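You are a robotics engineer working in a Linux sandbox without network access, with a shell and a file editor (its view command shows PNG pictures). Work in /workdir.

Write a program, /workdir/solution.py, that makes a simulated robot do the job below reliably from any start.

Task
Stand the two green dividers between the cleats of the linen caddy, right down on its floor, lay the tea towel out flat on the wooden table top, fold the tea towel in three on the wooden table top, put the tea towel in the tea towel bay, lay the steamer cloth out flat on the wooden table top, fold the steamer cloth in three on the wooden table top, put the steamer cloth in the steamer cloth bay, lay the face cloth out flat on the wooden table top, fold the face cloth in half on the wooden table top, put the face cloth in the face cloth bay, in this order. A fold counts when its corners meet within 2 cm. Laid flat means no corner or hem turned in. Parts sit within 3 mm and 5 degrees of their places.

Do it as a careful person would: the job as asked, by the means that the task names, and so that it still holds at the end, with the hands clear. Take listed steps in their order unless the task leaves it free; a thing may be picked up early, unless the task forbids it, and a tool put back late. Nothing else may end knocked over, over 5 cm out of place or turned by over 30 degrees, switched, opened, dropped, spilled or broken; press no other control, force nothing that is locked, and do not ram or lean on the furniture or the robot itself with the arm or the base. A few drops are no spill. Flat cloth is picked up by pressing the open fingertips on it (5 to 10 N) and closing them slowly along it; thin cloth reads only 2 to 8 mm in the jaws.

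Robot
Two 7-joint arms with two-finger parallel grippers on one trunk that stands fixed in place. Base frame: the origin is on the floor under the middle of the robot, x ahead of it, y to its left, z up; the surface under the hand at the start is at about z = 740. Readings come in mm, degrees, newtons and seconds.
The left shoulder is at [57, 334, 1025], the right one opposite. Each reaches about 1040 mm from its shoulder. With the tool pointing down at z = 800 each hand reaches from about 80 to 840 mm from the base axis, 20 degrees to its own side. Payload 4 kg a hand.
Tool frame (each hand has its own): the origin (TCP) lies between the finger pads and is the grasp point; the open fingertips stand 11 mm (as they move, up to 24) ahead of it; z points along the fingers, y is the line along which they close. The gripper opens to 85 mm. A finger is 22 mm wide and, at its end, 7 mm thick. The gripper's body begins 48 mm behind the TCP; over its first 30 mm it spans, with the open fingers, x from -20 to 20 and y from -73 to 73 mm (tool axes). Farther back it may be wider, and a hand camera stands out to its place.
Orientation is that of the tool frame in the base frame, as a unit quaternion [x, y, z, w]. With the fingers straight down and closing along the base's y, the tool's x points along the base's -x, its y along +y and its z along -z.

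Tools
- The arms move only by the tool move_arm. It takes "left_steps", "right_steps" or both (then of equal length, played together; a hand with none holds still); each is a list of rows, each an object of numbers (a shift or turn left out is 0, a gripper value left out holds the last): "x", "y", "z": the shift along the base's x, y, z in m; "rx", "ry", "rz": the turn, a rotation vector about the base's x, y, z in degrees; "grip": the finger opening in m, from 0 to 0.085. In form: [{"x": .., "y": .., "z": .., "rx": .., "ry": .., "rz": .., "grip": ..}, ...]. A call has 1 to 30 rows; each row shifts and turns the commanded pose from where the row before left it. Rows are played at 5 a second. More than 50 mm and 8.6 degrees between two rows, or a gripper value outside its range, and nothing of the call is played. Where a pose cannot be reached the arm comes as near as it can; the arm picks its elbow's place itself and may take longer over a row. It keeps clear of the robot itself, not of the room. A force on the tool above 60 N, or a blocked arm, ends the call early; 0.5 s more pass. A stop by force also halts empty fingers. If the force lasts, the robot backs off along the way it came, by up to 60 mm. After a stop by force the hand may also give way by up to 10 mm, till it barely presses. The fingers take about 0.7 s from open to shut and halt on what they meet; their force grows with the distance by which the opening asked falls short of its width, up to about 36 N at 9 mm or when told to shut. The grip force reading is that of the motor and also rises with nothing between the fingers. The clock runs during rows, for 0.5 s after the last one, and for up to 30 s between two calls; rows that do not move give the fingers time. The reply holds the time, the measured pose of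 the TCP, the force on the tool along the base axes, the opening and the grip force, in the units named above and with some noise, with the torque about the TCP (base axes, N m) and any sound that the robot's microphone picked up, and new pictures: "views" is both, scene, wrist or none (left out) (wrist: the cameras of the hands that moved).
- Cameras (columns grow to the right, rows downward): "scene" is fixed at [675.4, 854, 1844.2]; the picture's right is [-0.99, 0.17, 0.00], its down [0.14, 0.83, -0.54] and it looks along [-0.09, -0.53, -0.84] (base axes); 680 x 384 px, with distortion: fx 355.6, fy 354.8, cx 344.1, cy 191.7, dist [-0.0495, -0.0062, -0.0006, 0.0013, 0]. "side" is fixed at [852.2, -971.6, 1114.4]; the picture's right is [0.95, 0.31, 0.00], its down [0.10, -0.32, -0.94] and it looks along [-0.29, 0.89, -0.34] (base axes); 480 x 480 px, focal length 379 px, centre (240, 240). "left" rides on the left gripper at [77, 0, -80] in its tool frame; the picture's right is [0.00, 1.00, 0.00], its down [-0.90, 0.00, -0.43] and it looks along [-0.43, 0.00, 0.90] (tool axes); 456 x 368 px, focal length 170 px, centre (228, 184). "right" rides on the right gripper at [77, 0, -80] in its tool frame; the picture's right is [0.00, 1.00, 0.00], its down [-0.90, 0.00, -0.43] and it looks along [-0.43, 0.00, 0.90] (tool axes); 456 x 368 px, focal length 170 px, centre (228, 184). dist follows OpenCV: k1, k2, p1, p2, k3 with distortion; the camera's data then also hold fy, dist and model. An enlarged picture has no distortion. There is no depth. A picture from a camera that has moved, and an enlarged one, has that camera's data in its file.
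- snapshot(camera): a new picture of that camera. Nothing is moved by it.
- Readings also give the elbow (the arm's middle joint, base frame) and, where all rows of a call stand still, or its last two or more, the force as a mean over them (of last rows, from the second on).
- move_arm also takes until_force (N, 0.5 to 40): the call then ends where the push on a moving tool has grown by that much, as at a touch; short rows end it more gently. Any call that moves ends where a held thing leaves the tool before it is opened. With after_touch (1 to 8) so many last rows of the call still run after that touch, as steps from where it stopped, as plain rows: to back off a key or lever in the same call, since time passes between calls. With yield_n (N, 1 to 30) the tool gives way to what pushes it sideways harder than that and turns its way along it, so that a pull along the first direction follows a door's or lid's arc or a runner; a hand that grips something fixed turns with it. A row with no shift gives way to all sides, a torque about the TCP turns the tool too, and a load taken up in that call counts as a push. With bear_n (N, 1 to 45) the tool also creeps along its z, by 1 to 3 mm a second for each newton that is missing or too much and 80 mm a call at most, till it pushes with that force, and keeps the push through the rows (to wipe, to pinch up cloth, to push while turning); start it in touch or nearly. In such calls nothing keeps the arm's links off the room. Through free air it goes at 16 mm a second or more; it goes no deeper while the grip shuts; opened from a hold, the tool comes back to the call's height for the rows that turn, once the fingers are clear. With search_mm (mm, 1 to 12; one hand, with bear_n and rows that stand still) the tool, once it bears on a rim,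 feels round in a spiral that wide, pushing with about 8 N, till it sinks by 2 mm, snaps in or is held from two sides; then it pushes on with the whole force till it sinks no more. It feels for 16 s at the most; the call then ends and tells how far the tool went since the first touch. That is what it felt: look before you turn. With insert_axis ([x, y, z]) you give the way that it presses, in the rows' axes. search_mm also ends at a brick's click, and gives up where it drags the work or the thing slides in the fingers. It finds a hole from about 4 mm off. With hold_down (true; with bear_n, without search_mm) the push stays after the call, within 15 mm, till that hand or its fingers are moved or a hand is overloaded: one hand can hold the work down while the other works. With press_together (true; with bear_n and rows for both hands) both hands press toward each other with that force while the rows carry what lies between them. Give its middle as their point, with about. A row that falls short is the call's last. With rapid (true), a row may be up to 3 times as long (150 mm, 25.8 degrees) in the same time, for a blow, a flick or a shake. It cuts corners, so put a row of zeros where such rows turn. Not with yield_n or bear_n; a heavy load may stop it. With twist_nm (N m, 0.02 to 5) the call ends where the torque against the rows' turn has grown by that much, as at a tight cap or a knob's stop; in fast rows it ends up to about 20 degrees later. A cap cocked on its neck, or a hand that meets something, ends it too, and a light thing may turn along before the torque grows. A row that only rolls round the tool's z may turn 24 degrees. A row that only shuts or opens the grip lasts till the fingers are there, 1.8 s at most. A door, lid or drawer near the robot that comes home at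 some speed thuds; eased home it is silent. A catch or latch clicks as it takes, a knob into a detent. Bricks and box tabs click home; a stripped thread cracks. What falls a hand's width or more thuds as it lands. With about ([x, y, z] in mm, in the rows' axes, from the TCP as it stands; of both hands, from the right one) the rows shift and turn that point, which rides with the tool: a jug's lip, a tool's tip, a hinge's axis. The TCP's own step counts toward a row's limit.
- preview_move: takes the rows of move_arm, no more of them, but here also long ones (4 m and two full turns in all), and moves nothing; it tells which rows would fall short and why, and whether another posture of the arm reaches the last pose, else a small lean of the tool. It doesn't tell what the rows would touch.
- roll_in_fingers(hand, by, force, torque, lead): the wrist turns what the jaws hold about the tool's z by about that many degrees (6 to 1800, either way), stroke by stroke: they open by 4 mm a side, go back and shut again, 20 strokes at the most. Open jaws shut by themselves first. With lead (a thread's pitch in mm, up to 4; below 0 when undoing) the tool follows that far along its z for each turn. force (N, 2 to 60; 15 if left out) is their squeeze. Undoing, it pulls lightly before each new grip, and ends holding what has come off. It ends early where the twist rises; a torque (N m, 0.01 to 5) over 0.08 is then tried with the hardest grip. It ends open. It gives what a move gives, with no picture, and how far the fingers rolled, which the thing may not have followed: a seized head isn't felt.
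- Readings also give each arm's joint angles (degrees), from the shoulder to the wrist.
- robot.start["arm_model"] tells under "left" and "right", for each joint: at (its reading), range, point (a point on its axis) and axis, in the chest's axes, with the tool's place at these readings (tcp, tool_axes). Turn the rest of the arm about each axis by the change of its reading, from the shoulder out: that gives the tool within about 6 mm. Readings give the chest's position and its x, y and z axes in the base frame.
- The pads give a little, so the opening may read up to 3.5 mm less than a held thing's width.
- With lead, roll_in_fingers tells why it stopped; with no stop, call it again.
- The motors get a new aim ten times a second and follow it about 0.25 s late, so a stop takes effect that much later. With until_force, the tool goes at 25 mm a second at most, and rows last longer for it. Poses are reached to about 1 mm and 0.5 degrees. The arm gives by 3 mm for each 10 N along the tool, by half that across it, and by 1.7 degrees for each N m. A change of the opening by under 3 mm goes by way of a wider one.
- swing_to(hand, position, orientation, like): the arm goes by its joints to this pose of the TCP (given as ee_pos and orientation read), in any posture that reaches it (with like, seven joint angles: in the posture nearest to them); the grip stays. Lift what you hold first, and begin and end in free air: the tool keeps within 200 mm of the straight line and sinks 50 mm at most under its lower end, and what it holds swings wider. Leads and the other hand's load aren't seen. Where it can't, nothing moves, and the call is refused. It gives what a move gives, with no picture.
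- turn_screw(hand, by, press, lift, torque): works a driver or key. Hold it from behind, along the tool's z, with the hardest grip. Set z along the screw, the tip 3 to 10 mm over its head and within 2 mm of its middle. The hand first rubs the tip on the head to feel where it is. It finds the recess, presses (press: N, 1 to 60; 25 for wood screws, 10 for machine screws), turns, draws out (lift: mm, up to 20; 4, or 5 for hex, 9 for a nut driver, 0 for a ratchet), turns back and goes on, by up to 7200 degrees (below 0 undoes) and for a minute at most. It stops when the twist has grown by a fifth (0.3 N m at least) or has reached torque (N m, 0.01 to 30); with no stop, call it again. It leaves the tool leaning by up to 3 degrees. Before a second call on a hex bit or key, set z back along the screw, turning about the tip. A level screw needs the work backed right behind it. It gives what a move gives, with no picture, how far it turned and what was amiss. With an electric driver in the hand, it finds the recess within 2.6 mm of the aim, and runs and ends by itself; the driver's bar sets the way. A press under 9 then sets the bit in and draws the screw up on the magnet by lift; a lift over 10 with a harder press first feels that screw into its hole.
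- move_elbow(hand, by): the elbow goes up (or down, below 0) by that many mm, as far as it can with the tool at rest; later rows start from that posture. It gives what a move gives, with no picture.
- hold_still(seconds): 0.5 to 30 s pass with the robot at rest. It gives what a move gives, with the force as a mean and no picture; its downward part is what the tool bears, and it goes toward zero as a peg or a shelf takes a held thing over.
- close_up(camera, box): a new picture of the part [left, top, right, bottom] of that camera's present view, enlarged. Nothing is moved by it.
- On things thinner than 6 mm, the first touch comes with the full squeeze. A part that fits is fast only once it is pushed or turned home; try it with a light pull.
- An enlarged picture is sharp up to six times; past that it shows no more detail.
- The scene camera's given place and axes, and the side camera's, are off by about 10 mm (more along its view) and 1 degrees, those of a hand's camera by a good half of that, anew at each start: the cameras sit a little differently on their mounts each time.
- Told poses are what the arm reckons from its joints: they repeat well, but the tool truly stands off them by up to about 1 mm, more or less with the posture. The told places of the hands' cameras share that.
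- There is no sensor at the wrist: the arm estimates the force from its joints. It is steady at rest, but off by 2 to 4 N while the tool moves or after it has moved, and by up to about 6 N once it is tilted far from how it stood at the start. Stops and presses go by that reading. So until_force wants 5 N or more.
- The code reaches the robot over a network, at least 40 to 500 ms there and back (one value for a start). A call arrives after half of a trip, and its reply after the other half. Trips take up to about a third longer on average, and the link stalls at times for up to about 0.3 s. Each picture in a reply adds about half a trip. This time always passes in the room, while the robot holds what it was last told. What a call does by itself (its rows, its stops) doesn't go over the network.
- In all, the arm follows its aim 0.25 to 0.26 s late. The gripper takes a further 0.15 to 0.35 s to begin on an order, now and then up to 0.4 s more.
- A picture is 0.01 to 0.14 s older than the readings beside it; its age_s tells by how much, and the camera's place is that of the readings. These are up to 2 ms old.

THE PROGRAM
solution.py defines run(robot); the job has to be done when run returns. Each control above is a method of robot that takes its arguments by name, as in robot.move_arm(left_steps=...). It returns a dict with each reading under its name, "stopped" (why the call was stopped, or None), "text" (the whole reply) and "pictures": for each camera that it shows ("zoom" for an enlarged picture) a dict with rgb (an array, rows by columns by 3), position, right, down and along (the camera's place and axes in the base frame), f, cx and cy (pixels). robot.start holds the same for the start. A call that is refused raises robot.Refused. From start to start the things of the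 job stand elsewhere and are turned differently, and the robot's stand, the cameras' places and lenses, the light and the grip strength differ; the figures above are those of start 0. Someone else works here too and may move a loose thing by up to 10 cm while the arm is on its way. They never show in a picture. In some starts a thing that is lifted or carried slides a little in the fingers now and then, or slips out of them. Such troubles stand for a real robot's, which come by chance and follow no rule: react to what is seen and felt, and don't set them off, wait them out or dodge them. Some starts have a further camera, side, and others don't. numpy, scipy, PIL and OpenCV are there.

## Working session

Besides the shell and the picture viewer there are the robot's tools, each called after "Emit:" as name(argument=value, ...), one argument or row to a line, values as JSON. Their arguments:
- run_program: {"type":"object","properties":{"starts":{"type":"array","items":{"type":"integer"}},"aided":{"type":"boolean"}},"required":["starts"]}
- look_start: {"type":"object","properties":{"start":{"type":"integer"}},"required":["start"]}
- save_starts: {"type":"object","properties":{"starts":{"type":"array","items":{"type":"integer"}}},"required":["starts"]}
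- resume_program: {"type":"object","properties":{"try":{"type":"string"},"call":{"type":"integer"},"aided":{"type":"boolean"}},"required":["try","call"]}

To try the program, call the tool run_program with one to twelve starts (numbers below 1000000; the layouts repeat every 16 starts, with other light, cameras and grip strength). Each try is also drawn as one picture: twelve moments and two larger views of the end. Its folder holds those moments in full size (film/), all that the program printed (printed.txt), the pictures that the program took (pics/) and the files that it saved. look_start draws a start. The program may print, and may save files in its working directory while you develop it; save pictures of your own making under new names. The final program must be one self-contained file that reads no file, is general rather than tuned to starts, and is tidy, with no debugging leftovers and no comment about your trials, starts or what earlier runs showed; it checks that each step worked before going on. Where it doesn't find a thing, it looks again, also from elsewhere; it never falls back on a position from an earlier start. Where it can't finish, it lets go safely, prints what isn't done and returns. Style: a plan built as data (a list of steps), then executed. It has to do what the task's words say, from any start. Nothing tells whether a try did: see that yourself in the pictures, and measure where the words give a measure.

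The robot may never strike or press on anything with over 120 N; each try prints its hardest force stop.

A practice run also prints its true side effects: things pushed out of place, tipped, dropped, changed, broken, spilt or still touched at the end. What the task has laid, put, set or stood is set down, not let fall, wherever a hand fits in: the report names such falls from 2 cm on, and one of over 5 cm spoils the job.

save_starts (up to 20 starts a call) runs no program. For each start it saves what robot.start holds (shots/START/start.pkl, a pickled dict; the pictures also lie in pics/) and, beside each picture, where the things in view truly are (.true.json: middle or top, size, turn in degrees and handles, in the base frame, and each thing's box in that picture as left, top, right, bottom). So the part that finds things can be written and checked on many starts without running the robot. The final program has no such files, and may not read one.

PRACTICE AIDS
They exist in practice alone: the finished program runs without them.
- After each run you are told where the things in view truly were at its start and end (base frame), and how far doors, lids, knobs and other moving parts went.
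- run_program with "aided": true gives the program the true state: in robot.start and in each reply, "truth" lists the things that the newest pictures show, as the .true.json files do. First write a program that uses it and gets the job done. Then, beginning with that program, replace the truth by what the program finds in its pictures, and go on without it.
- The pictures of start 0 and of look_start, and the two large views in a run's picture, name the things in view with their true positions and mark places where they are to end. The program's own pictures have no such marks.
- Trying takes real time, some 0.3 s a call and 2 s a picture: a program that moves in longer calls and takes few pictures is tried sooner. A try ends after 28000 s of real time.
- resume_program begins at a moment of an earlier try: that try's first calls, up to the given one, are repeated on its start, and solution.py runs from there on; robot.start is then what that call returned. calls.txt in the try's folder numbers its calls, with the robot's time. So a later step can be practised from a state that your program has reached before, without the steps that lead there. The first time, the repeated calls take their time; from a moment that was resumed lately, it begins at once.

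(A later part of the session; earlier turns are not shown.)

```bash
cd /workdir; cat dev/p3_bench.py dev/p6_grip.py dev/p8_plan.py
```

```text
# ---------------------------------------------------------------- the table and the caddy

CADDY_SIZE, CADDY_FLOOR, CADDY_RIM, CLEAT_HEIGHT = (481.0, 316.0), 6.0, 45.0, 33.0
DIVIDER_TOP, DIVIDER_HEIGHT = np.array([298.0, 12.0]), 43.0
SLOTS = {"far": 68.5, "near": -61.5}
Marks = namedtuple("Marks", "colour height patches")
LABELS = Marks(GREY, CADDY_FLOOR, [(np.array([along, 0.0]), np.array([32.0, 150.0])) for along in (-149.3, 3.6, 153.1)])
SEATED_DIVIDERS = Marks(GREEN, CADDY_FLOOR + DIVIDER_HEIGHT, [(np.array([along, 0.0]), DIVIDER_TOP[::-1]) for along in SLOTS.values()])
ROOM = ((130.0, -620.0), (1100.0, 1020.0))
COUNTER_CORNER = (40.0, 265.0)
CAMERA = (77.0, 0.0, -80.0)
PATIENCE = 3000.0


def find_table(plans):
    """The near right and far left corners of the wooden top in plans of equal extent."""
    wood = np.sum([p.classes == WOOD for p in plans], 0) > 0.5 * np.sum([p.seen for p in plans], 0)
    top = next(blobs(morph(wood, cv2.MORPH_OPEN, 4)), None)
    if top is None or top.sum() * plans[0].cell ** 2 < 1e5:
        raise Trouble("no wooden table top in view")
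    rows, columns = (np.flatnonzero(top.sum(axis) * plans[0].cell > 70) for axis in (1, 0))
    return plans[0].xy((columns[0], rows[0])), plans[0].xy((columns[-1], rows[-1]))


def find_caddy(view, z, marks):
    """The caddy, placed by the white labels on its floor or by the dividers in it; None if they do not show."""
    plan = Plan(view, *ROOM, z + marks.height, 3.0)
    marked = np.float32(plan.classes == marks.colour)
    ground = np.float32(plan.classes == PINE if marks is LABELS else plan.seen & (plan.classes != marks.colour))
    best = (0.0, None)
    for angle in range(-18, 19, 2):
        inner, border = np.zeros((2, 151, 151), np.float32)
        for middle, size in marks.patches:
            patch = Box(turned(middle, angle), angle, size)
            for stencil, margin in ((inner, 0), (border, 15)):
                cv2.fillPoly(stencil, [np.int32(patch.corners(margin)[:, ::-1] / plan.cell + 75.5)], 1)
        border -= inner
        score = cv2.filter2D(marked, -1, inner / inner.sum()) * cv2.filter2D(ground, -1, border / border.sum())
        _, peak, _, cell = cv2.minMaxLoc(score)
        if peak > best[0]:
            best = (peak, Box(plan.xy(cell), angle, CADDY_SIZE))
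    if best[0] < (0.25 if marks is LABELS else 0.45):
        return None
    plan = Plan(view, best[1].centre - 240, best[1].centre + 240, z + marks.height, 0.8)
    if marks is LABELS:
        caddy, shares = plan.fit(plan.rgb[..., 2], best[1], marks.patches, (7, 4, 3))
        return caddy if shares.mean() > 0.55 else None
    caddy, _ = plan.fit(plan.classes == GREEN, best[1], marks.patches, (14, 12))
    ends = caddy.point([[(along, side * CADDY_SIZE[1] / 2) for along in SLOTS.values() for side in (-1, 1)]])
    return caddy if plan.sample(plan.seen, ends).min() > 0.5 else None


class Bench:
    """Knows the table and the caddy, and takes the hands and their cameras about over them."""

    def __init__(self, robot):
        self.robot = robot
        self.arms = Arms(robot)
        self.mount = {hand: np.zeros(6) for hand in HANDS}
        self.z = 740.0
        self.low, self.high = np.array(ROOM)
        self.caddy = None
        self.last_lay, self.history = {}, {}
        self.places, self.leading_edges, self.seated = {}, {}, set()
        self.misses, self.doubted = [], np.zeros(2)

    def has_time(self):
        return self.arms.state["clock"] < PATIENCE

    def misses_near(self, xy, reach):
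        return sum(length(miss - xy) < reach for miss in self.misses)

    def stances(self, hand, tips, yaw, grip=None, level=False, pitch=0.0):
        """The poses with the fingertips here, the nearest to this yaw and pitch first; level keeps both tips equally high."""
        axis = at(across(bearing(yaw if level else self.arms.azimuth(hand, tips))), 0)
        for lean in sorted(range(-32, 33 if tips[2] < self.z + 60 else 57, 4), key=abs):
            rot = Rotation.from_rotvec(-lean * axis, degrees=True) * tool(yaw, pitch)
            pose = Pose(tips + 11 * math.sin(slant(rot)) * UP - TIP * rot.apply(UP), rot, grip)
            if self.arms.slack(hand, pose) > 0 and self.clear(pose):
                yield pose

    def stance(self, hand, tips, yaw, grip=None, level=False, pitch=0.0):
        return next(self.stances(hand, tips, yaw, grip, level, pitch), None)

    def within_reach(self, hand, pose):
        """The pose itself, or one that leans enough to put the fingertips in the same place."""
        return pose if self.arms.slack(hand, pose) > -8 else self.stance(hand, tips_of(pose), yaw_of(pose), pose.grip) or pose

    def clear(self, pose):
        """Whether the hand's body stays off the table and off the counter at the table's near left corner."""
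        (x, y, z), radius = balls(pose)[2:].T, HAND_BALLS[2:, 3]
        at_counter = (x - radius < self.low[0] + COUNTER_CORNER[0]) & (y + radius > self.high[1] - COUNTER_CORNER[1])
        return not np.any(at_counter & (z - radius < self.z + 260) | (z - radius < self.z + 15))

    def on_table(self, xy, margin):
        """Whether a place is on the table and this far from the caddy."""
        return bool(np.all((self.low + 4 < xy) & (xy < self.high - 4))) and not self.caddy.holds(xy, margin)

    def approach(self, hand, goal, height):
        """Waypoints from where the hand is, not lower than this height on the way, to the goal."""
        start = self.arms.aim[hand]
        height = min(height, max(start.pos[2], goal.pos[2]) + length((goal.pos - start.pos)[:2]) / 2)
        first = self.within_reach(hand, raised(start, max(height - start.pos[2], 0)))
        last = self.within_reach(hand, raised(goal, max(height - goal.pos[2], 0), goal.grip))
        twists = [wrap(yaw_of(p) - self.arms.azimuth(hand, p.pos)) for p in (start, goal)]
        middle = between(first, last, 0.5)
        if abs(twists[0] - twists[1]) > 140 or self.arms.slack(hand, middle) < 0:
            tips = tips_of(middle)
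            middle = self.stance(hand, tips, self.arms.azimuth(hand, tips) + np.mean(twists)) or middle
        return [start, first, middle._replace(grip=goal.grip), last, goal]

    def travel(self, goals, height=120.0):
        """Take hands through free air to these poses, together or in turn so that they keep apart."""
        routes = {hand: self.approach(hand, goal, self.z + height) for hand, goal in goals.items()}
        resting = all(length(self.arms.aim[h].pos - self.rest(h).pos) < 10 for h in HANDS)
        orders = ([list(goals)], [[h] for h in goals], [[h] for h in reversed(goals)])
        for least, order in itertools.product([min(0.0, self.arms.gap(self.arms.aim) - 1)] + resting * [-12.0], orders):
            now, gaps = dict(self.arms.aim), []
            for group in order:
                gaps.append(self.arms.path_gap({h: routes[h] if h in group else [now[h]] * 5 for h in HANDS}))
                now.update({h: goals[h] for h in group})
            if min(gaps) > least:
                for group in order:
                    self.arms.go({hand: routes[hand][1:] for hand in group})
                return
        if resting:
            raise Trouble("the hands would meet")
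        self.arms.go({hand: self.approach(hand, self.rest(hand), self.z + height)[1:] for hand in HANDS})
        self.travel(goals, height)

    def rest(self, hand):
        """A pose in which the hand is out of the other's way."""
        side = self.caddy.centre[1] + (-20 if hand == "right" else 680)
        return Pose(np.array([self.caddy.centre[0] - 40, side, self.z + 230]), tool(0, 10))

    def camera_over(self, hand, xy, height, yaw=0.0, pitch=5.0):
        """A pose with the hand's camera this high over a place, or as near to it as the arm reaches."""
        outward = bearing(self.arms.azimuth(hand, xy))
        for nudge, lean in itertools.product((0, -40, 40, -80, 80, -140, 140, -220, -320, -450), (0, 7, -7, 14, 21, 28)):
            rot = Rotation.from_rotvec(-lean * at(across(outward), 0), degrees=True) * tool(yaw, pitch)
            pose = Pose(at(xy + nudge * outward, self.z + height) - rot.apply(CAMERA), rot, 85.0)
            if self.arms.slack(hand, pose) > 0 and self.clear(pose):
                return pose
        raise Trouble("no place to look from")

    def view(self, hand, around=None):
        """A new picture of the hand's camera, enlarged to these points if any are given."""
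        if around is None:
            return View(self.robot.snapshot(camera=hand)["pictures"][hand], self.mount[hand], self.arms.opening(hand))
        pose = self.arms.measured(hand)
        slopes = (around - pose.pos - pose.rot.apply(CAMERA)) @ pose.rot.apply([(0, 1, 0), (-0.9, 0, -0.43), (-0.43, 0, 0.9)]).T
        pixels = slopes[:, :2] / slopes[:, 2:] * 170 + (228, 184)
        half = min(max(np.ptp(pixels, axis=0) / (456, 368)) / 2 + 0.02, 0.5) * np.array([456, 368])
        middle = np.clip((pixels.min(0) + pixels.max(0)) / 2, half, (456, 368) - half)
        box = [round(v) for v in (*(middle - half), *(middle + half))]
        return View(self.robot.close_up(camera=hand, box=box)["pictures"]["zoom"], self.mount[hand])

    def survey(self):
        """Find the table and the caddy, and true each hand camera on pictures from several sides."""
        starts = {"left": (520, 400), "right": (520, -250)}
        for hand in HANDS:
            self.arms.swing(hand, Pose(at(starts[hand], self.z + 390), tool(0, 18)))
        views = {hand: [self.view(hand)] for hand in HANDS}
        self.low, self.high = find_table([Plan(views[h][0], *ROOM, self.z, 4.0) for h in HANDS])
        self.caddy = find_caddy(views["right"][0], self.z, LABELS)
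        if self.caddy is None:
            self.search_caddy(LABELS)
        centres = {"left": self.caddy.centre + (20, 640), "right": self.caddy.centre}
        for offset, height, yaw, pitch in (((20, 60), 330, 75, 15), ((-90, 0), 300, 0, 25), ((70, -60), 310, -75, 15)):
            self.travel({hand: self.camera_over(hand, centres[hand] + offset, height, yaw, pitch) for hand in HANDS})
            for hand in HANDS:
                views[hand].append(self.view(hand))
        self.feel_table(Plan(views["left"][2], self.low, self.high, self.z, 4.0))
        floor = self.caddy.corners(20)
        areas = {"left": ((self.low[0], floor[:, 1].max()), self.high, self.z, (WOOD,)),
                 "right": (floor.min(0), floor.max(0), self.z + CADDY_FLOOR, (PINE, GREY))}
        for hand in HANDS:
            self.mount[hand] = camera_mount([v.picture for v in views[hand]], *areas[hand])
        self.low, self.high = find_table([Plan(View(v.picture, self.mount[h]), *ROOM, self.z, 4.0) for h in HANDS for v in views[h]])

    def feel_table(self, plan):
        """Touch a bare spot of the table to learn its height."""
        room = cv2.distanceTransform(np.pad(np.uint8(plan.classes == WOOD), 1), cv2.DIST_L2, 3)[1:-1, 1:-1] * plan.cell
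        spots = plan.places(room > min(70, 0.8 * room.max()))
        spot = spots[np.argmin(np.linalg.norm(spots - self.arms.aim["left"].pos[:2], axis=1))]
        above = self.stance("left", at(spot, self.z + 22), yaw_of(self.arms.aim["left"]), 0.0)
        self.travel({"left": above})
        if self.arms.move({"left": raised(above, -50)}, 25, until_force=7):
            raise Trouble("the table is not where it seemed")
        self.z = tips_of(self.arms.measured("left"))[2]
        self.arms.go({"left": raised(above, 150)})

    def search_caddy(self, marks):
        """Look for the caddy with the right hand, from more than one place if need be; gives the view that shows it."""
        first = self.caddy.centre if self.caddy else np.array([560.0, -200.0])
        for offset, height, yaw in (((0, 35), 340, 90), ((0, 0), 450, 0), ((0, 120), 480, 0), ((0, -120), 480, 0)):
            self.travel({"right": self.camera_over("right", first + offset, height, yaw, 8)})
            view = self.view("right")
            caddy = find_caddy(view, self.z, marks)
            if caddy:
                self.caddy = caddy
                return view
        raise Trouble("the caddy is not to be found")

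    def free_hands(self):
        """Set down whatever is still held, and lift the hands."""
        for hand in HANDS:
            now = self.arms.aim[hand]
            if self.arms.holds(hand):
                self.arms.move({hand: raised(now, self.z - tips_of(now)[2])}, 25, until_force=8)
                self.arms.move({hand: Pose(grip=30.0)})
            now = self.arms.aim[hand]
            if tips_of(now)[2] < self.z + 60:
                self.arms.move({hand: self.within_reach(hand, raised(now, 70))}, 120)


# ---------------------------------------------------------------- holding cloth

Hold = namedtuple("Hold", "xy inward floor", defaults=(0.0,))
Bite = namedtuple("Bite", "opening tilt swivel crosswise force", defaults=(False, 9.0))
Station = namedtuple("Station", "xy z turn span", defaults=(0.0, None))
SPLAYS = (0.0, 7.0, 14.0, 22.0)


class Touch(namedtuple("Touch", "pose drift")):
    """Shut fingertips on the table; the hand moves by drift for each millimetre that they open."""

    def opened(self, opening):
        """The pose in which the lower fingertip touches the table at this opening; the fingers swing on links."""
        slope = abs(self.pose.rot.apply([0, 1, 0])[2])
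        reach = math.sqrt(57 ** 2 - (opening / 2 - 6) ** 2) - 56.7
        return Pose(self.pose.pos + at(self.drift * opening, (opening / 2 + 7) * slope + reach), self.pose.rot, float(opening))


class Finger:
    """One hand's part in a grip. The outer fingertip comes down on the hold and gathers the cloth toward the inner one."""

    def __init__(self, bench, hand, hold, yaw, bite, middle, splay):
        self.bench, self.hand, self.hold, self.yaw, self.bite = bench, hand, hold, yaw, bite
        way = bearing(yaw if bite.crosswise else yaw + 90)
        self.inward = way * np.sign(way @ hold.inward)
        self.place = hold.xy + bite.opening * self.inward
        self.offset = self.place - middle
        self.pitch = -math.copysign(splay, bearing(yaw) @ self.offset)
        touches = (Touch(pivoted(pose, tips_of(pose), at(across(self.inward), 0), -bite.tilt), -0.5 * self.inward)
                   for pose in bench.stances(hand, at(self.place, bench.z + hold.floor), yaw, level=True, pitch=self.pitch))
        self.touch = next((touch for touch in touches if bench.arms.slack(hand, touch.opened(bite.opening)) > 0), None)
        self.poses = []

    def fits(self, shape):
        """Whether both fingertips come down on the table, clear of the caddy and of other cloths."""
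        if self.touch is None or self.hold.floor > 0:
            return self.touch is not None
        places = self.place + (np.outer((-0.5, 0, 0.5), bearing(self.yaw + 90)) + self.touch.drift) * (self.bite.opening + 4)
        other = (shape.plan.sample(np.isin(shape.plan.classes, (BLUE, PINK, GREY)), places[None])[0] > 0.5) & (shape.depth(places) < -5)
        return not other.any() and all(self.bench.on_table(xy, 24) for xy in places)

    def carrying(self, station):
        offset = self.offset if station.span is None else unit(self.offset) * station.span / 2
        place = (self.hand, at(station.xy + turned(offset, station.turn), self.bench.z + station.z), self.yaw + station.turn)
        return station.z < 10 and self.bench.stance(*place, level=True, pitch=self.pitch) or self.bench.stance(*place, pitch=self.pitch)

    def strain(self, route):
        """Plan the poses for a route and give a cost for leaning and twisting the hand; None if the wrist cannot follow."""
        wide = self.touch.opened(self.bite.opening)
        self.poses = [raised(wide, 60), wide, self.touch.opened(0), *map(self.carrying, route)]
        if any(pose is None for pose in self.poses):
            return None
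        turns = [0, 0, 0] + [station.turn for station in route]
        twist = max(abs(self.yaw + turn - self.bench.arms.azimuth(self.hand, pose.pos)) for turn, pose in zip(turns, self.poses))
        first, last = (math.degrees(slant(pose.rot)) for pose in (wide, self.poses[-1]))
        return None if twist > 150 else 1.5 * first + 0.6 * last + 300 * abs(self.poses[-1].rot.apply([0, 1, 0])[2]) + 0.1 * twist

    @cached_property
    def sweep(self):
        return self.bench.arms.sweep(self.hand, self.poses)


def finger_options(bench, shape, hand, hold, bite, middle, route, splay):
    """The ways in which a hand can take a hold and follow a route, as (cost, finger)."""
    options, azimuth = [], bench.arms.azimuth(hand, hold.xy)
    swivels = {share * bite.swivel for share in (0, 0.5, -0.5, 1, -1)}
    for swivel, side in itertools.product(swivels, (0, 180) if bite.crosswise else (90, -90)):
        yaw = azimuth + wrap(heading(hold.inward) + swivel + side - azimuth)
        if abs(yaw + route[-1].turn - bench.arms.azimuth(hand, route[-1].xy)) < 170:
            finger = Finger(bench, hand, hold, yaw, bite, middle, splay)
            if finger.fits(shape) and (strain := finger.strain(route)) is not None:
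                options.append((strain + 0.8 * abs(swivel), finger))
    return options


def middle_of(holds, bite):
    """The point between the hands once they have shut on these holds."""
    return np.mean([hold.xy + bite.opening * hold.inward for hold in holds], 0)


def choose_grip(bench, shape, holds, bite, routes=None):
    """The easiest way to take these holds and follow one of the (cost, stations) routes; two hands lean apart if they must."""
    if any(bench.misses_near(hold.xy, 15) > 3 for hold in holds):
        return None
    middle = middle_of(holds, bite)
    routes = routes or [(0, [Station(middle, 50)])]
    resting = {hand: bench.arms.body(hand, bench.rest(hand))[None] for hand in HANDS}
    for splay in SPLAYS[:1] if len(holds) == 1 else SPLAYS:
        grips = []
        for (route_cost, route), hands in itertools.product(routes, itertools.permutations(HANDS, len(holds))):
            leftward = (holds[0].xy - holds[-1].xy) * (1 if hands[0] == "left" else -1)
            if all(turned(unit(leftward), turn)[1] > -0.4 for turn in [0] + [station.turn for station in route]):
                options = [finger_options(bench, shape, hand, hold, bite, middle, route, splay) for hand, hold in zip(hands, holds)]
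                grips += [Grip(bench, fingers, route, route_cost + sum(costs)) for costs, fingers in (zip(*c) for c in itertools.product(*options))]
        for grip in sorted(grips, key=lambda grip: grip.cost):
            if room(*(grip.fingers[hand].sweep if hand in grip.fingers else resting[hand] for hand in HANDS)) > 8:
                return grip
        if not grips:
            break
    return None


class Grip:
    """One or two hands that pinch a cloth and take it along a route."""

    def __init__(self, bench, fingers, route, cost):
        self.bench, self.arms, self.route, self.cost = bench, bench.arms, route, cost
        self.fingers = {finger.hand: finger for finger in fingers}
        self.touches = {finger.hand: finger.touch for finger in fingers}
        self.bite = fingers[0].bite

    def hover(self, opening):
        goals = {hand: self.bench.within_reach(hand, raised(touch.opened(opening), 60, opening)) for hand, touch in self.touches.items()}
        try:
            self.bench.travel({hand: self.bench.rest(hand) for hand in HANDS} | goals)
        except Trouble:
            self.bench.misses += 2 * [finger.hold.xy for finger in self.fingers.values()]
            raise

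    def stroke(self, openings, height, force, drag=(0.0, 0.0)):
        """Press the fingertips on the cloth, slide them through these openings, then drag the cloth by so much."""
        arms = self.arms
        arms.move({hand: raised(touch.opened(openings[0]), height) for hand, touch in self.touches.items()}, 120)
        for _ in range(4):
            arms.move({hand: [Pose()] * 5 for hand in self.touches}, bear_n=force)
            if min(arms.force(hand)[2] for hand in self.touches) > 0.6 * force:
                break
        paths = {hand: [Pose(arms.aim[hand].pos + touch.opened(opening).pos - touch.opened(openings[0]).pos + (k / 50, 0, 0), None, opening)
                        for k, opening in enumerate(openings[1:], 1)] for hand, touch in self.touches.items()}
        arms.move({hand: path + [shifted(path[-1], at(drag, 0))] for hand, path in paths.items()}, 50, bear_n=force)

    def take(self, cloth, shape, rise, least=0.0):
        """Pinch the cloth, unless it has been moved; lets go again if a hand comes up empty or holds less than the least."""
        self.hover(self.bite.opening)
        if length(shape.centre - self.bench.doubted) > 4 and any(has_moved(self.bench, cloth, shape, hand, rise) for hand in self.fingers):
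            self.bench.doubted = shape.centre
            raise Trouble("the %s has been moved" % cloth.name)
        self.stroke([*np.arange(self.bite.opening, 3.9, -5.0), 0.0, 0.0], 2 + 1.5 * cloth.thickness, self.bite.force)
        for _ in range(2):
            slack = [hand for hand in self.fingers if self.arms.holds(hand) and self.arms.state[hand + "_finger_force"] < 20]
            if slack:
                self.arms.move({hand: [Pose(grip=max(self.arms.opening(hand) + 1.5, 3.5)), Pose(grip=0.0)] for hand in slack})
        self.arms.move({hand: raised(self.arms.aim[hand], 12) for hand in self.fingers}, 60)
        missed = [finger.hold.xy for hand, finger in self.fingers.items() if not self.arms.holds(hand) or self.arms.opening(hand) < least]
        self.bench.misses = self.bench.misses + missed if missed else []
        if missed:
            self.unpinch(cloth)
            raise Trouble("the fingers missed the %s" % cloth.name)

    def reseat(self, most):
        """Let down and shut afresh the hands that read more than this, as they do with a crease wedged between the fingers."""
        arms = self.arms
        wedged = [hand for hand in self.fingers if arms.opening(hand) > most]
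        if wedged:
            arms.move({hand: [raised(arms.aim[hand], -5), Pose(grip=arms.opening(hand) + 3.5), Pose(grip=0.0)] for hand in wedged}, 60)

    def span(self):
        return length(np.subtract(*(tips_of(self.arms.measured(hand)) for hand in self.fingers)))

    def paths(self, stations):
        paths = {hand: [f.carrying(station) for station in stations] for hand, f in self.fingers.items()}
        return None if any(pose is None for path in paths.values() for pose in path) else paths

    def carry(self, stations, speed):
        """Go through the stations; if that fails or a hand loses its hold, put the cloth down on the table."""
        paths = self.paths(stations)
        if not (paths and self.arms.move(paths, speed) and all(map(self.arms.holds, self.fingers))):
            self.put_down()
            raise Undone("the cloth could not be carried: %s" % (self.arms.state["stopped"] or "it slipped or was out of reach"))

    def stretch(self, station, most):
        """Draw the hands apart till the cloth is taut between them; gives the span that leaves it so."""
        paths = self.paths([station._replace(span=most)])
        if paths and most > self.span() and not self.arms.move(paths, 16, until_force=6):
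            return self.span() - 5
        return self.span()

    def put_down(self):
        """Lower whatever is held to the middle of the table, the hands staying as they are to each other."""
        tips = np.mean([tips_of(self.arms.aim[hand]) for hand in self.fingers], 0)
        goal = work_area(self.bench).centre - (60, 0)
        for height in (max(tips[2], self.bench.z + 150), self.bench.z + 12):
            paths = {}
            for hand in self.fingers:
                now = self.arms.aim[hand]
                others = np.mean([tips_of(self.arms.aim[h]) for h in self.fingers], 0)
                place = at(goal + (tips_of(now) - others)[:2], height)
                paths[hand] = self.bench.stance(hand, place, yaw_of(now)) or Pose(place - TIP * now.rot.apply(UP), now.rot)
            self.arms.move(paths, 200)
        self.let_go()

    def unpinch(self, cloth, turn=0.0, drag=(0.0, 0.0)):
        """Undo the pinch where the hands are now, turned by so much: the fingers open on the table and draw the crease flat."""
        for hand, finger in self.fingers.items():
            now = self.arms.aim[hand]
            self.touches[hand] = Touch(raised(now, self.bench.z + finger.hold.floor - tips_of(now)[2]), -0.5 * turned(finger.inward, turn))
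        self.stroke(np.arange(0, self.bite.opening + 13, 6.0), 2 + cloth.thickness, 6, drag)
        self.arms.move({hand: self.bench.within_reach(hand, raised(self.arms.aim[hand], 70)) for hand in self.fingers})

    def let_go(self, way=(0.0, 0.0)):
        """Open the fingers, easing the pinched edge over along this way, and lift the hands clear."""
        now = {hand: self.arms.aim[hand] for hand in self.fingers}
        self.arms.move({hand: [Pose(grip=22.0), shifted(pose, at(way, 1)), shifted(pose, at(way, 70))] for hand, pose in now.items()}, 120)

    def smooth_down(self, way):
        """Open the fingers a little, ease the pinched edge over along this way, press it flat and lift the hands clear."""
        arms, easing, leaving = self.arms, {}, {}
        for hand in self.fingers:
            now = arms.aim[hand]
            leaning = self.bench.within_reach(hand, pivoted(now, tips_of(now), at(across(unit(way)), 0), -14))
            easing[hand] = [Pose(grip=2 * arms.opening(hand) + 8), Pose(), Pose(), shifted(between(now, leaning, 0.5), at(0.3 * way, 9)),
                            shifted(leaning, at(way, 10)), shifted(leaning, at(way, 3))]
            leaving[hand] = [shifted(leaning, at(way, 9)), shifted(leaning, at(0.55 * way, 12))._replace(grip=30.0), Pose(), Pose(),
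                             shifted(now, at(0.3 * way, 70))]
        arms.move(easing, 60)
        arms.move({hand: [Pose()] * 8 for hand in easing}, bear_n=6)
        arms.move(leaving, 120)


def work_area(bench):
    """The stretch of table beside the caddy that both hands reach."""
    near, right = max(bench.low[0] + 36, 335.0), bench.caddy.corners()[:, 1].max() + 60
    return Box(np.array([near + 210, right + 135]), 0.0, (420.0, 270.0))


# ---------------------------------------------------------------- the plan

Step = namedtuple("Step", "words action subject tries")

PLAN = [
    Step("find the table and the caddy", Bench.survey, (), 3),
    Step("stand a divider between the far cleats", seat_divider, ("far",), 8),
    Step("stand a divider between the near cleats", seat_divider, ("near",), 8),
    Step("lay the tea towel out flat", lay_flat, (TEA_TOWEL,), 60),
    Step("fold the tea towel in three", fold, (TEA_TOWEL,), 10),
    Step("put the tea towel in its bay", stow, (TEA_TOWEL,), 10),
    Step("lay the steamer cloth out flat", lay_flat, (STEAMER_CLOTH,), 60),
    Step("fold the steamer cloth in three", fold, (STEAMER_CLOTH,), 10),
    Step("put the steamer cloth in its bay", stow, (STEAMER_CLOTH,), 10),
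    Step("lay the face cloth out flat", lay_flat, (FACE_CLOTH,), 60),
    Step("fold the face cloth in half", fold, (FACE_CLOTH,), 10),
    Step("put the face cloth in its bay", stow, (FACE_CLOTH,), 10),
]


def run(robot):
    bench, failures, index = Bench(robot), Counter(), 0
    while index < len(PLAN) and failures[index] < PLAN[index].tries and bench.has_time():
        step = PLAN[index]
        try:
            step.action(bench, *step.subject)
            index += 1
        except (Trouble, robot.Refused) as trouble:
            print("%s: %s" % (step.words, trouble))
            failures[index] += 1
            bench.free_hands()
            if isinstance(trouble, Undone):
                index = [other.subject for other in PLAN].index(step.subject)
    bench.free_hands()
    for step in PLAN[index:]:
        print("not done:", step.words)
```

```bash
cd /workdir; cat dev/r2.py dev/dbg.py; cat dev/an20.py dev/looks.py; cat mk.sh
```

```text
import traceback
DATA = []; T_END = 1050; STATE = dict(step='', variant=None)
def truth_line(robot, name):
    if name not in robot.truth: return ''
    t = robot.truth[name][0]; c = np.array(t['own_corners'])
    return '%s open %.2f top %d sides %s' % (c.astype(int).tolist(), t['lies_open'], t['top_z'], [round(length(c[k] - c[k - 1])) for k in range(4)])
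def record(bench, cloth, s, hand):
    DATA.append(dict(name=cloth.name, pic=s.plan.view.picture, mount=bench.mount[hand], truth=bench.robot.truth.get(cloth.name, [None])[0], low=s.plan.low, high=s.plan.low + np.array(s.mask.shape) * 0.8, z=s.plan.z - cloth.thickness,
                     table=(bench.low, bench.high), caddy=tuple(bench.caddy), lay=bench.last_lay.get(cloth) and tuple(bench.last_lay[cloth]), n=bench.robot.n, acts=[], step=STATE['step'], variant=STATE['variant'], bay=hand == 'right'))
    STATE['variant'] = None
    pickle.dump(DATA, open('looks.pkl', 'wb'))
    print('LOOK', len(DATA) - 1, STATE['step'], cloth.name, 'area %.2f' % (s.area / cloth.length / cloth.width), 'sides', np.round(s.sides), 'fault', [round(f.depth) for f in turned_in(s)], truth_line(bench.robot, cloth.name))
class Enough(BaseException): pass
_find = find_cloth
def find_cloth(bench, cloth):
    if bench.robot.clock > T_END: raise Enough()
    s = _find(bench, cloth); record(bench, cloth, s, 'left'); return s
_inbay = cloth_in_bay
def cloth_in_bay(bench, cloth, bay):
    s = _inbay(bench, cloth, bay)
    if s: record(bench, cloth, s, 'right')
    return s
_stroke = Grip.stroke
_take = Grip.take
def take(self, *a):
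    _take(self, *a); print('NOTE grip', [(self.arms.opening(h), round(self.arms.state[h + '_finger_force'])) for h in self.fingers])
Grip.take = take
_reseat = Grip.reseat
def reseat(self, most):
    a = [self.arms.opening(h) for h in self.fingers]; _reseat(self, most); print('NOTE reseat', a, [(self.arms.opening(h), round(self.arms.state[h + '_finger_force'])) for h in self.fingers])
Grip.reseat = reseat
def stroke(self, openings, height, force, *more):
    kind = 'take' if openings[0] > 0 else 'out' if self.bite.tilt < 0 else 'unpinch'
    print('STROKE', kind, [(h, np.round(f.hold.xy).tolist(), round(f.yaw), round(math.degrees(math.acos(min(1, -self.touches[h].pose.rot.apply(UP)[2]))))) for h, f in self.fingers.items()], 'turn', round(self.route[-1].turn), 'end', np.round(self.route[-1].xy), 'cost', round(self.cost))
    _stroke(self, openings, height, force, *more)
    if kind == 'unpinch': return
    if DATA: DATA[-1]['acts'].append(([(h, f.place, f.inward) for h, f in self.fingers.items()], self.bite.opening, [self.arms.opening(h) for h in self.fingers])); DATA[-1]['bite'] = tuple(self.bite) + (CORNER_DEPTH,); DATA[-1].setdefault('op', STATE.get('op')); pickle.dump(DATA, open('looks.pkl', 'wb'))
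    print('OPEN', STATE.get('op'), [self.arms.opening(h) for h in self.fingers], STATE.get('pinch', ''))
Grip.stroke = stroke
def tagged(name):
    f = globals()[name]
    def g(*a, **k):
        STATE['op'] = name; return f(*a, **k)
    g.__name__ = name; globals()[name] = g
for _n in 'hang_by_tip hang_by_hem stroke_out pinch_out take_out turn_over'.split(): tagged(_n)
_stretch = Grip.stretch
def stretch(self, station, most):
    a = self.span(); s = _stretch(self, station, most); print('SPAN', round(a), round(s)); return s
Grip.stretch = stretch
K = int(os.getcwd().split('start')[-1]) if 'start' in os.getcwd() else 0
_Bite = Bite
def Bite(opening, tilt, swivel, crosswise=False, force=9.0):
    if opening == 46.0 and tilt == 4 and force == 7.0:
        if (K + sum(d['bay'] and d['step'] == 'stow' and not DATA[i - 1]['bay'] for i, d in enumerate(DATA))) % 2: tilt, force = 2.0, 8.0
    return _Bite(opening, tilt, swivel, crosswise, force)
def logged(step):
    def action(bench, *a):
        STATE['step'] = STATE['op'] = step.action.__name__
        try: step.action(bench, *a)
        except Trouble as e: print('TROUBLE', type(e).__name__, round(bench.robot.clock), step.words, e); STATE['trail'] = STATE.get('trail', '') + '!'; raise
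        print('DONE', round(bench.robot.clock), step.words); STATE['trail'] = STATE.get('trail', '') + dict(survey='s', seat_divider='d', lay_flat='L', fold='F', stow='P')[step.action.__name__]
    return step._replace(action=action)
PLAN = [logged(s) for s in PLAN]
_run = run
def run(robot):
    try: _run(Spy(robot))
    except Enough: pass
    except Exception as e:
        print(traceback.format_exc()); say('FAIL', repr(e)[:200])
    say(STATE.get('trail'))

# ---- development helpers
import time, pickle, json
import os, builtins
_LOG = open('log.txt', 'w', buffering=1)
def print(*a, **k): builtins.print(*a, **k, file=_LOG)
def say(*a): builtins.print(*a); print(*a)
class Spy:
    def __init__(s, robot, verbose=True):
        s._r = robot; s.start = robot.start; s.Refused = robot.Refused; s.truth = {}; s.n = 0; s.verbose = verbose; s.t0 = time.time(); s.clock = 0
        s._take(robot.start)
    def _take(s, r):
        seen = {}
        for t in r.get('truth', []) or []: seen.setdefault(t['name'], []).append(t)
        s.truth.update(seen)
        s.clock = r.get('clock', s.clock)
    def __getattr__(s, name):
        f = getattr(s._r, name)
        def call(**kw):
            s.n += 1
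            r = f(**kw); s._take(r)
            if s.verbose and 'clock' in r:
                hands = [h for h in HANDS if h + '_steps' in kw or kw.get('hand') == h]
                o = {k: v for k, v in kw.items() if k in ('until_force', 'bear_n', 'rapid')}
                n = max([len(kw.get(h + '_steps', [])) for h in HANDS])
                print('  #%d t=%.1f real=%.0f %s %d %s' % (s.n, r['clock'], time.time() - s.t0, name, n, o or ''), ' | '.join('%s %s F%s o%.1f/%.0f j%s' % (h[0].upper(), r[h + '_ee_pos'], r[h + '_force'], r[h + '_opening'], r[h + '_finger_force'], np.round(r[h + '_joint angles']).astype(int).tolist()) for h in hands))
                if r['stopped']: print('     STOP', r['stopped'][:110])
                for l in r['text'].split('\n'):
                    if 'reach' in l or 'sound' in l or 'clear' in l or 'heard' in l: print('     !', l[:200])
            return r
        return call
    def corners(s, name, show=True):
        t = s.truth[name][0]
        if show: print('  TRUTH', name, np.array(t['own_corners']).astype(int).tolist(), t['lies_open'], t['top_z'])
        return np.array(t['own_corners'])
    def zoom(s, cam, P, half):
        c = s.start['pictures'].get(cam) if 'pictures' in s.start else None
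        if c is None or c.get('rgb') is None:
            if not hasattr(s, '_cams'): s._cams = {}
            if cam not in s._cams: s._cams[cam] = s.snapshot(camera=cam)['pictures'][cam]
            c = s._cams[cam]
        d = np.array(P) - c['position']; z = d @ c['along']
        u = c['cx'] + c['f'] * (d @ c['right']) / z; v = c['cy'] + c['f'] * (d @ c['down']) / z
        H, W = c['rgb'].shape[:2]; hv = c['f'] * half / z; hu = hv * W / H
        box = [int(max(0, u - hu)), int(max(0, v - hv)), int(min(W, u + hu)), int(min(H, v + hv))]
        return s.close_up(camera=cam, box=box)
def V(*a): return np.array(a, float)

exec(open('/workdir/dev/looks.py').read().split("if __name__")[0])
ims=[]
def errs(d,way):
    c=np.array(d['truth']['own_corners']); sd=[length((c[j]-c[j-1])[:2]) for j in range(4)]; j=int(sd[0]>sd[1]); out=[]
    for a,b in ((c[j],c[j-1]),(c[j+2],c[j+1])):
        if a[2]<b[2]: a,b=b,a
        out.append((b[1],'%+3d/%+3d/%2d'%((a-b)[:2]@way,(a-b)[:2]@across(way),a[2]-b[2])))
    return ' '.join(o for _,o in sorted(out))
for run in sys.argv[1:]:
  for f in sorted(glob.glob('/workdir/runs/%s_start*/looks.pkl'%run)):
    D=pickle.load(open(f,'rb')); k=f.split('start')[1].split('/')[0]
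    for i,d in enumerate(D):
        if d['name']=='face cloth' and d['bay'] and d['step']=='stow' and d['truth']:
            W=[]
            for e in (D[i-1],d):
                cl,s=shape_of(e); w=across(bearing(s.oblong.angle)); W.append(w*np.sign((np.array(e['truth']['own_corners'])[:,:2].mean(0)-s.centre)@w))
                p=Plan(View(e['pic'],e['mount']),s.centre-(85,150),s.centre+(85,150),s.plan.z,0.65); im=np.ascontiguousarray(p.rgb[::-1,::-1]); cv2.putText(im,'%s %s'%(k,errs(e,W[-1])),(2,12),0,0.45,(255,255,0)); ims.append(im)
            print(run,k,'table',errs(D[i-1],W[0]),'| bay',errs(d,W[1]),'way',np.round(W[1],1),D[i-1]['acts'][-1][2])
show(ims[-24:],4)
exec(open('/workdir/dev/lib.py').read())
def shape_of(d):
    cl=[c for c in CLOTHS if c.name==d['name']][0]
    class B: caddy=Box(*d['caddy'])
    p=Plan(View(d['pic'],d['mount']), d['low'], d['high']-0.4, d['z']+cl.thickness, 0.8)
    if d.get('bay'): return cl, Shape(p, max(itertools.islice(blobs(morph(fabric(p, cl),cv2.MORPH_OPEN,7.5/0.8)), 4), key=lambda m: (m & p.inside(bay_of(B,cl).corners())).sum()))
    return cl, cloth_on_table(B, p, cl)
def draw(d, tag, size=270, half=240):
    cl,s=shape_of(d); m=(s.outline.min(0)+s.outline.max(0))/2; cell=2*half/size
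    v=View(d['pic'],d['mount']); p=Plan(v,m-half,m+half,d['z']+cl.thickness,cell/2)
    im=cv2.resize(p.rgb[::-1,::-1],(size,size),interpolation=cv2.INTER_AREA).copy()
    P=lambda xy: tuple(np.int32(np.round((m+half-np.asarray(xy)[:2])[::-1]/cell)).tolist())
    if d['truth']:
        for q in d['truth']['own_corners']: cv2.circle(im,P(q),4,(255,0,0))
    for acts,op,res in d['acts']:
        for (h,xy,inw),r in zip(acts,res):
            col=(0,255,0) if r>0.5 else (255,255,0)
            cv2.line(im,P(xy),P(xy-inw*max(op,5)),col,1); cv2.circle(im,P(xy),2,col,-1); cv2.putText(im,'%s%.1f'%(h[0],r),P(xy+(6,-6)),0,0.35,col)
    cv2.putText(im,'%s a%.2f o%.2f f%d'%(tag,s.area/cl.length/cl.width,d['truth']['lies_open'] if d['truth'] else 0,(turned_in(s) or [[0]])[0][0]),(2,10),0,0.38,(255,255,255))
    cv2.putText(im,'%d,%d'%tuple(m),(2,size-4),0,0.35,(255,255,255))
    return im
if __name__=='__main__':
    ims=[]; size=int(os.environ.get('S',250)); half=int(os.environ.get('H',240))
    for a in sys.argv[2:]:
        r,*rest=a.split(':'); D=pickle.load(open('/workdir/runs/%s_start%s/looks.pkl'%tuple(r.split('/')),'rb'))
        ks=range(len(D)) if not rest else [k for part in rest[0].split(',') for k in (range(int(part.split('-')[0]),min(len(D),int(part.split('-')[-1])+1)))]
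        ims+=[draw(D[k],'%s.%d'%(r.split('/')[1],k),size,half) for k in ks]
    show(ims,int(sys.argv[1]))
#!/bin/sh
cd /workdir; rm -rf /tmp/var; mkdir /tmp/var; F=""; for f in "$@"; do F="$F dev/$f.py"; done; cat dev/p[0-9]_*.py dev/dbg.py $F > solution.py; python3 -m py_compile solution.py && wc -l solution.py
```

```bash
cd /workdir; ls runs | sed 's/_start.*//' | sort | uniq -c | tail -8; python3 dev/an20.py 044 045 046 047 048 049 2>&1 | tail -50; cat dev/lib.py
```

```text
      1 042
     12 043
     12 044
     12 045
      1 046
      1 047
     12 048
     12 049
044 80 table +11/ -3/ 0 -19/ +3/ 6 | bay -15/-14/ 3  +7/-13/ 3 way [ 1.  -0.1] [6.4, 8.5]
044 83 table  +4/ -5/ 6  +7/ -5/14 | bay  +3/ -1/ 8  -1/ -4/14 way [ 1.  -0.1] [6.6, 7.7]
044 86 table  +5/ +4/ 3  +2/ +1/ 9 | bay  +3/ +7/ 4 +19/ +3/19 way [1.  0.1] [8.0, 6.1]
044 86 table +13/ +1/ 2 +10/ +3/ 9 | bay  +4/ +7/ 6 +14/-11/ 1 way [1. 0.] [6.4, 6.4]
044 89 table  +7/ +2/10  +3/ +2/ 5 | bay  +3/ +8/10  -1/ +4/ 5 way [1. 0.] [6.0, 8.4]
048 116 table  +1/ -4/ 7  +8/ -4/ 6 | bay  +0/ +0/ 7  +2/ -2/ 7 way [ 1. -0.] [7.9, 7.6]
048 117 table  +8/ +1/ 7  +4/ +2/ 6 | bay  +2/ +6/ 7  -9/ +7/ 3 way [ 1.  -0.1] [12.0, 8.4]
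048 118 table -17/ -7/11  +4/ -9/ 7 | bay -35/ -6/11  +2/-15/ 7 way [1.  0.1] [8.4, 8.4]
048 124 table +11/ +3/ 0  +6/ +3/ 5 | bay  +2/ +6/ 5  -1/ +4/ 5 way [ 1. -0.] [7.6, 6.0]
048 126 table +10/ -4/ 6 +12/ -2/ 6 | bay -12/ -6/ 3  -3/ -7/ 8 way [ 1. -0.] [10.4, 7.2]
049 128 table +13/ -1/ 6  +6/ +0/ 7 | bay  -5/-13/ 8  +3/-12/ 6 way [ 1.  -0.1] [7.0, 7.8]
049 129 table  -9/ +3/ 0 +14/ -2/ 9 | bay  -6/ -9/ 2  +4/-10/ 8 way [1. 0.] [7.8, 7.0]
049 130 table  +9/ +0/13  +9/ +1/ 8 | bay  -5/ -4/12  +3/ -6/11 way [1. 0.] [6.8, 8.2]
049 134 table  +4/ -1/ 8  +6/ -1/ 4 | bay -17/ -9/ 8  +2/ -8/ 6 way [1. 0.] [7.4, 11.7]
049 135 table  +4/ -1/ 5 +10/ +0/10 | bay  -9/ +3/ 6 -18/ +1/10 way [1. 0.] [8.4, 9.1]
049 139 table  +6/ -3/ 5 -10/ +4/ 0 | bay -34/-17/ 3  +5/-22/ 3 way [ 1. -0.] [6.7, 6.4]
import pickle, json, glob, os, sys
from PIL import Image
for _f in sorted(glob.glob('/workdir/dev/p[0-9]*_*.py')): exec(compile(open(_f).read(), _f, 'exec'))
def load(f):
    d = json.load(open(f[:-4] + '.json')); d = {k: (np.array(v) if isinstance(v, list) else v) for k, v in d.items()}
    d['rgb'] = np.array(Image.open(f).convert('RGB')); return d
def show(ims, cols=3, out='/tmp/m.png', flip=False):
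    ims = [np.stack([i] * 3, -1) if i.ndim == 2 else i for i in ims]
    ims = [np.clip(i, 0, 255).astype(np.uint8) if i.dtype != bool else i.astype(np.uint8) * 255 for i in ims]
    if flip: ims = [i[::-1, ::-1] for i in ims]
    h = max(i.shape[0] for i in ims) + 2; w = max(i.shape[1] for i in ims) + 2; cols = min(cols, len(ims))
    W = np.zeros((h * ((len(ims) + cols - 1) // cols), w * cols, 3), np.uint8)
    for k, i in enumerate(ims): W[k // cols * h:k // cols * h + i.shape[0], k % cols * w:k % cols * w + i.shape[1]] = i
    Image.fromarray(W).save(out)
def V(*a): return np.array(a, float)
```

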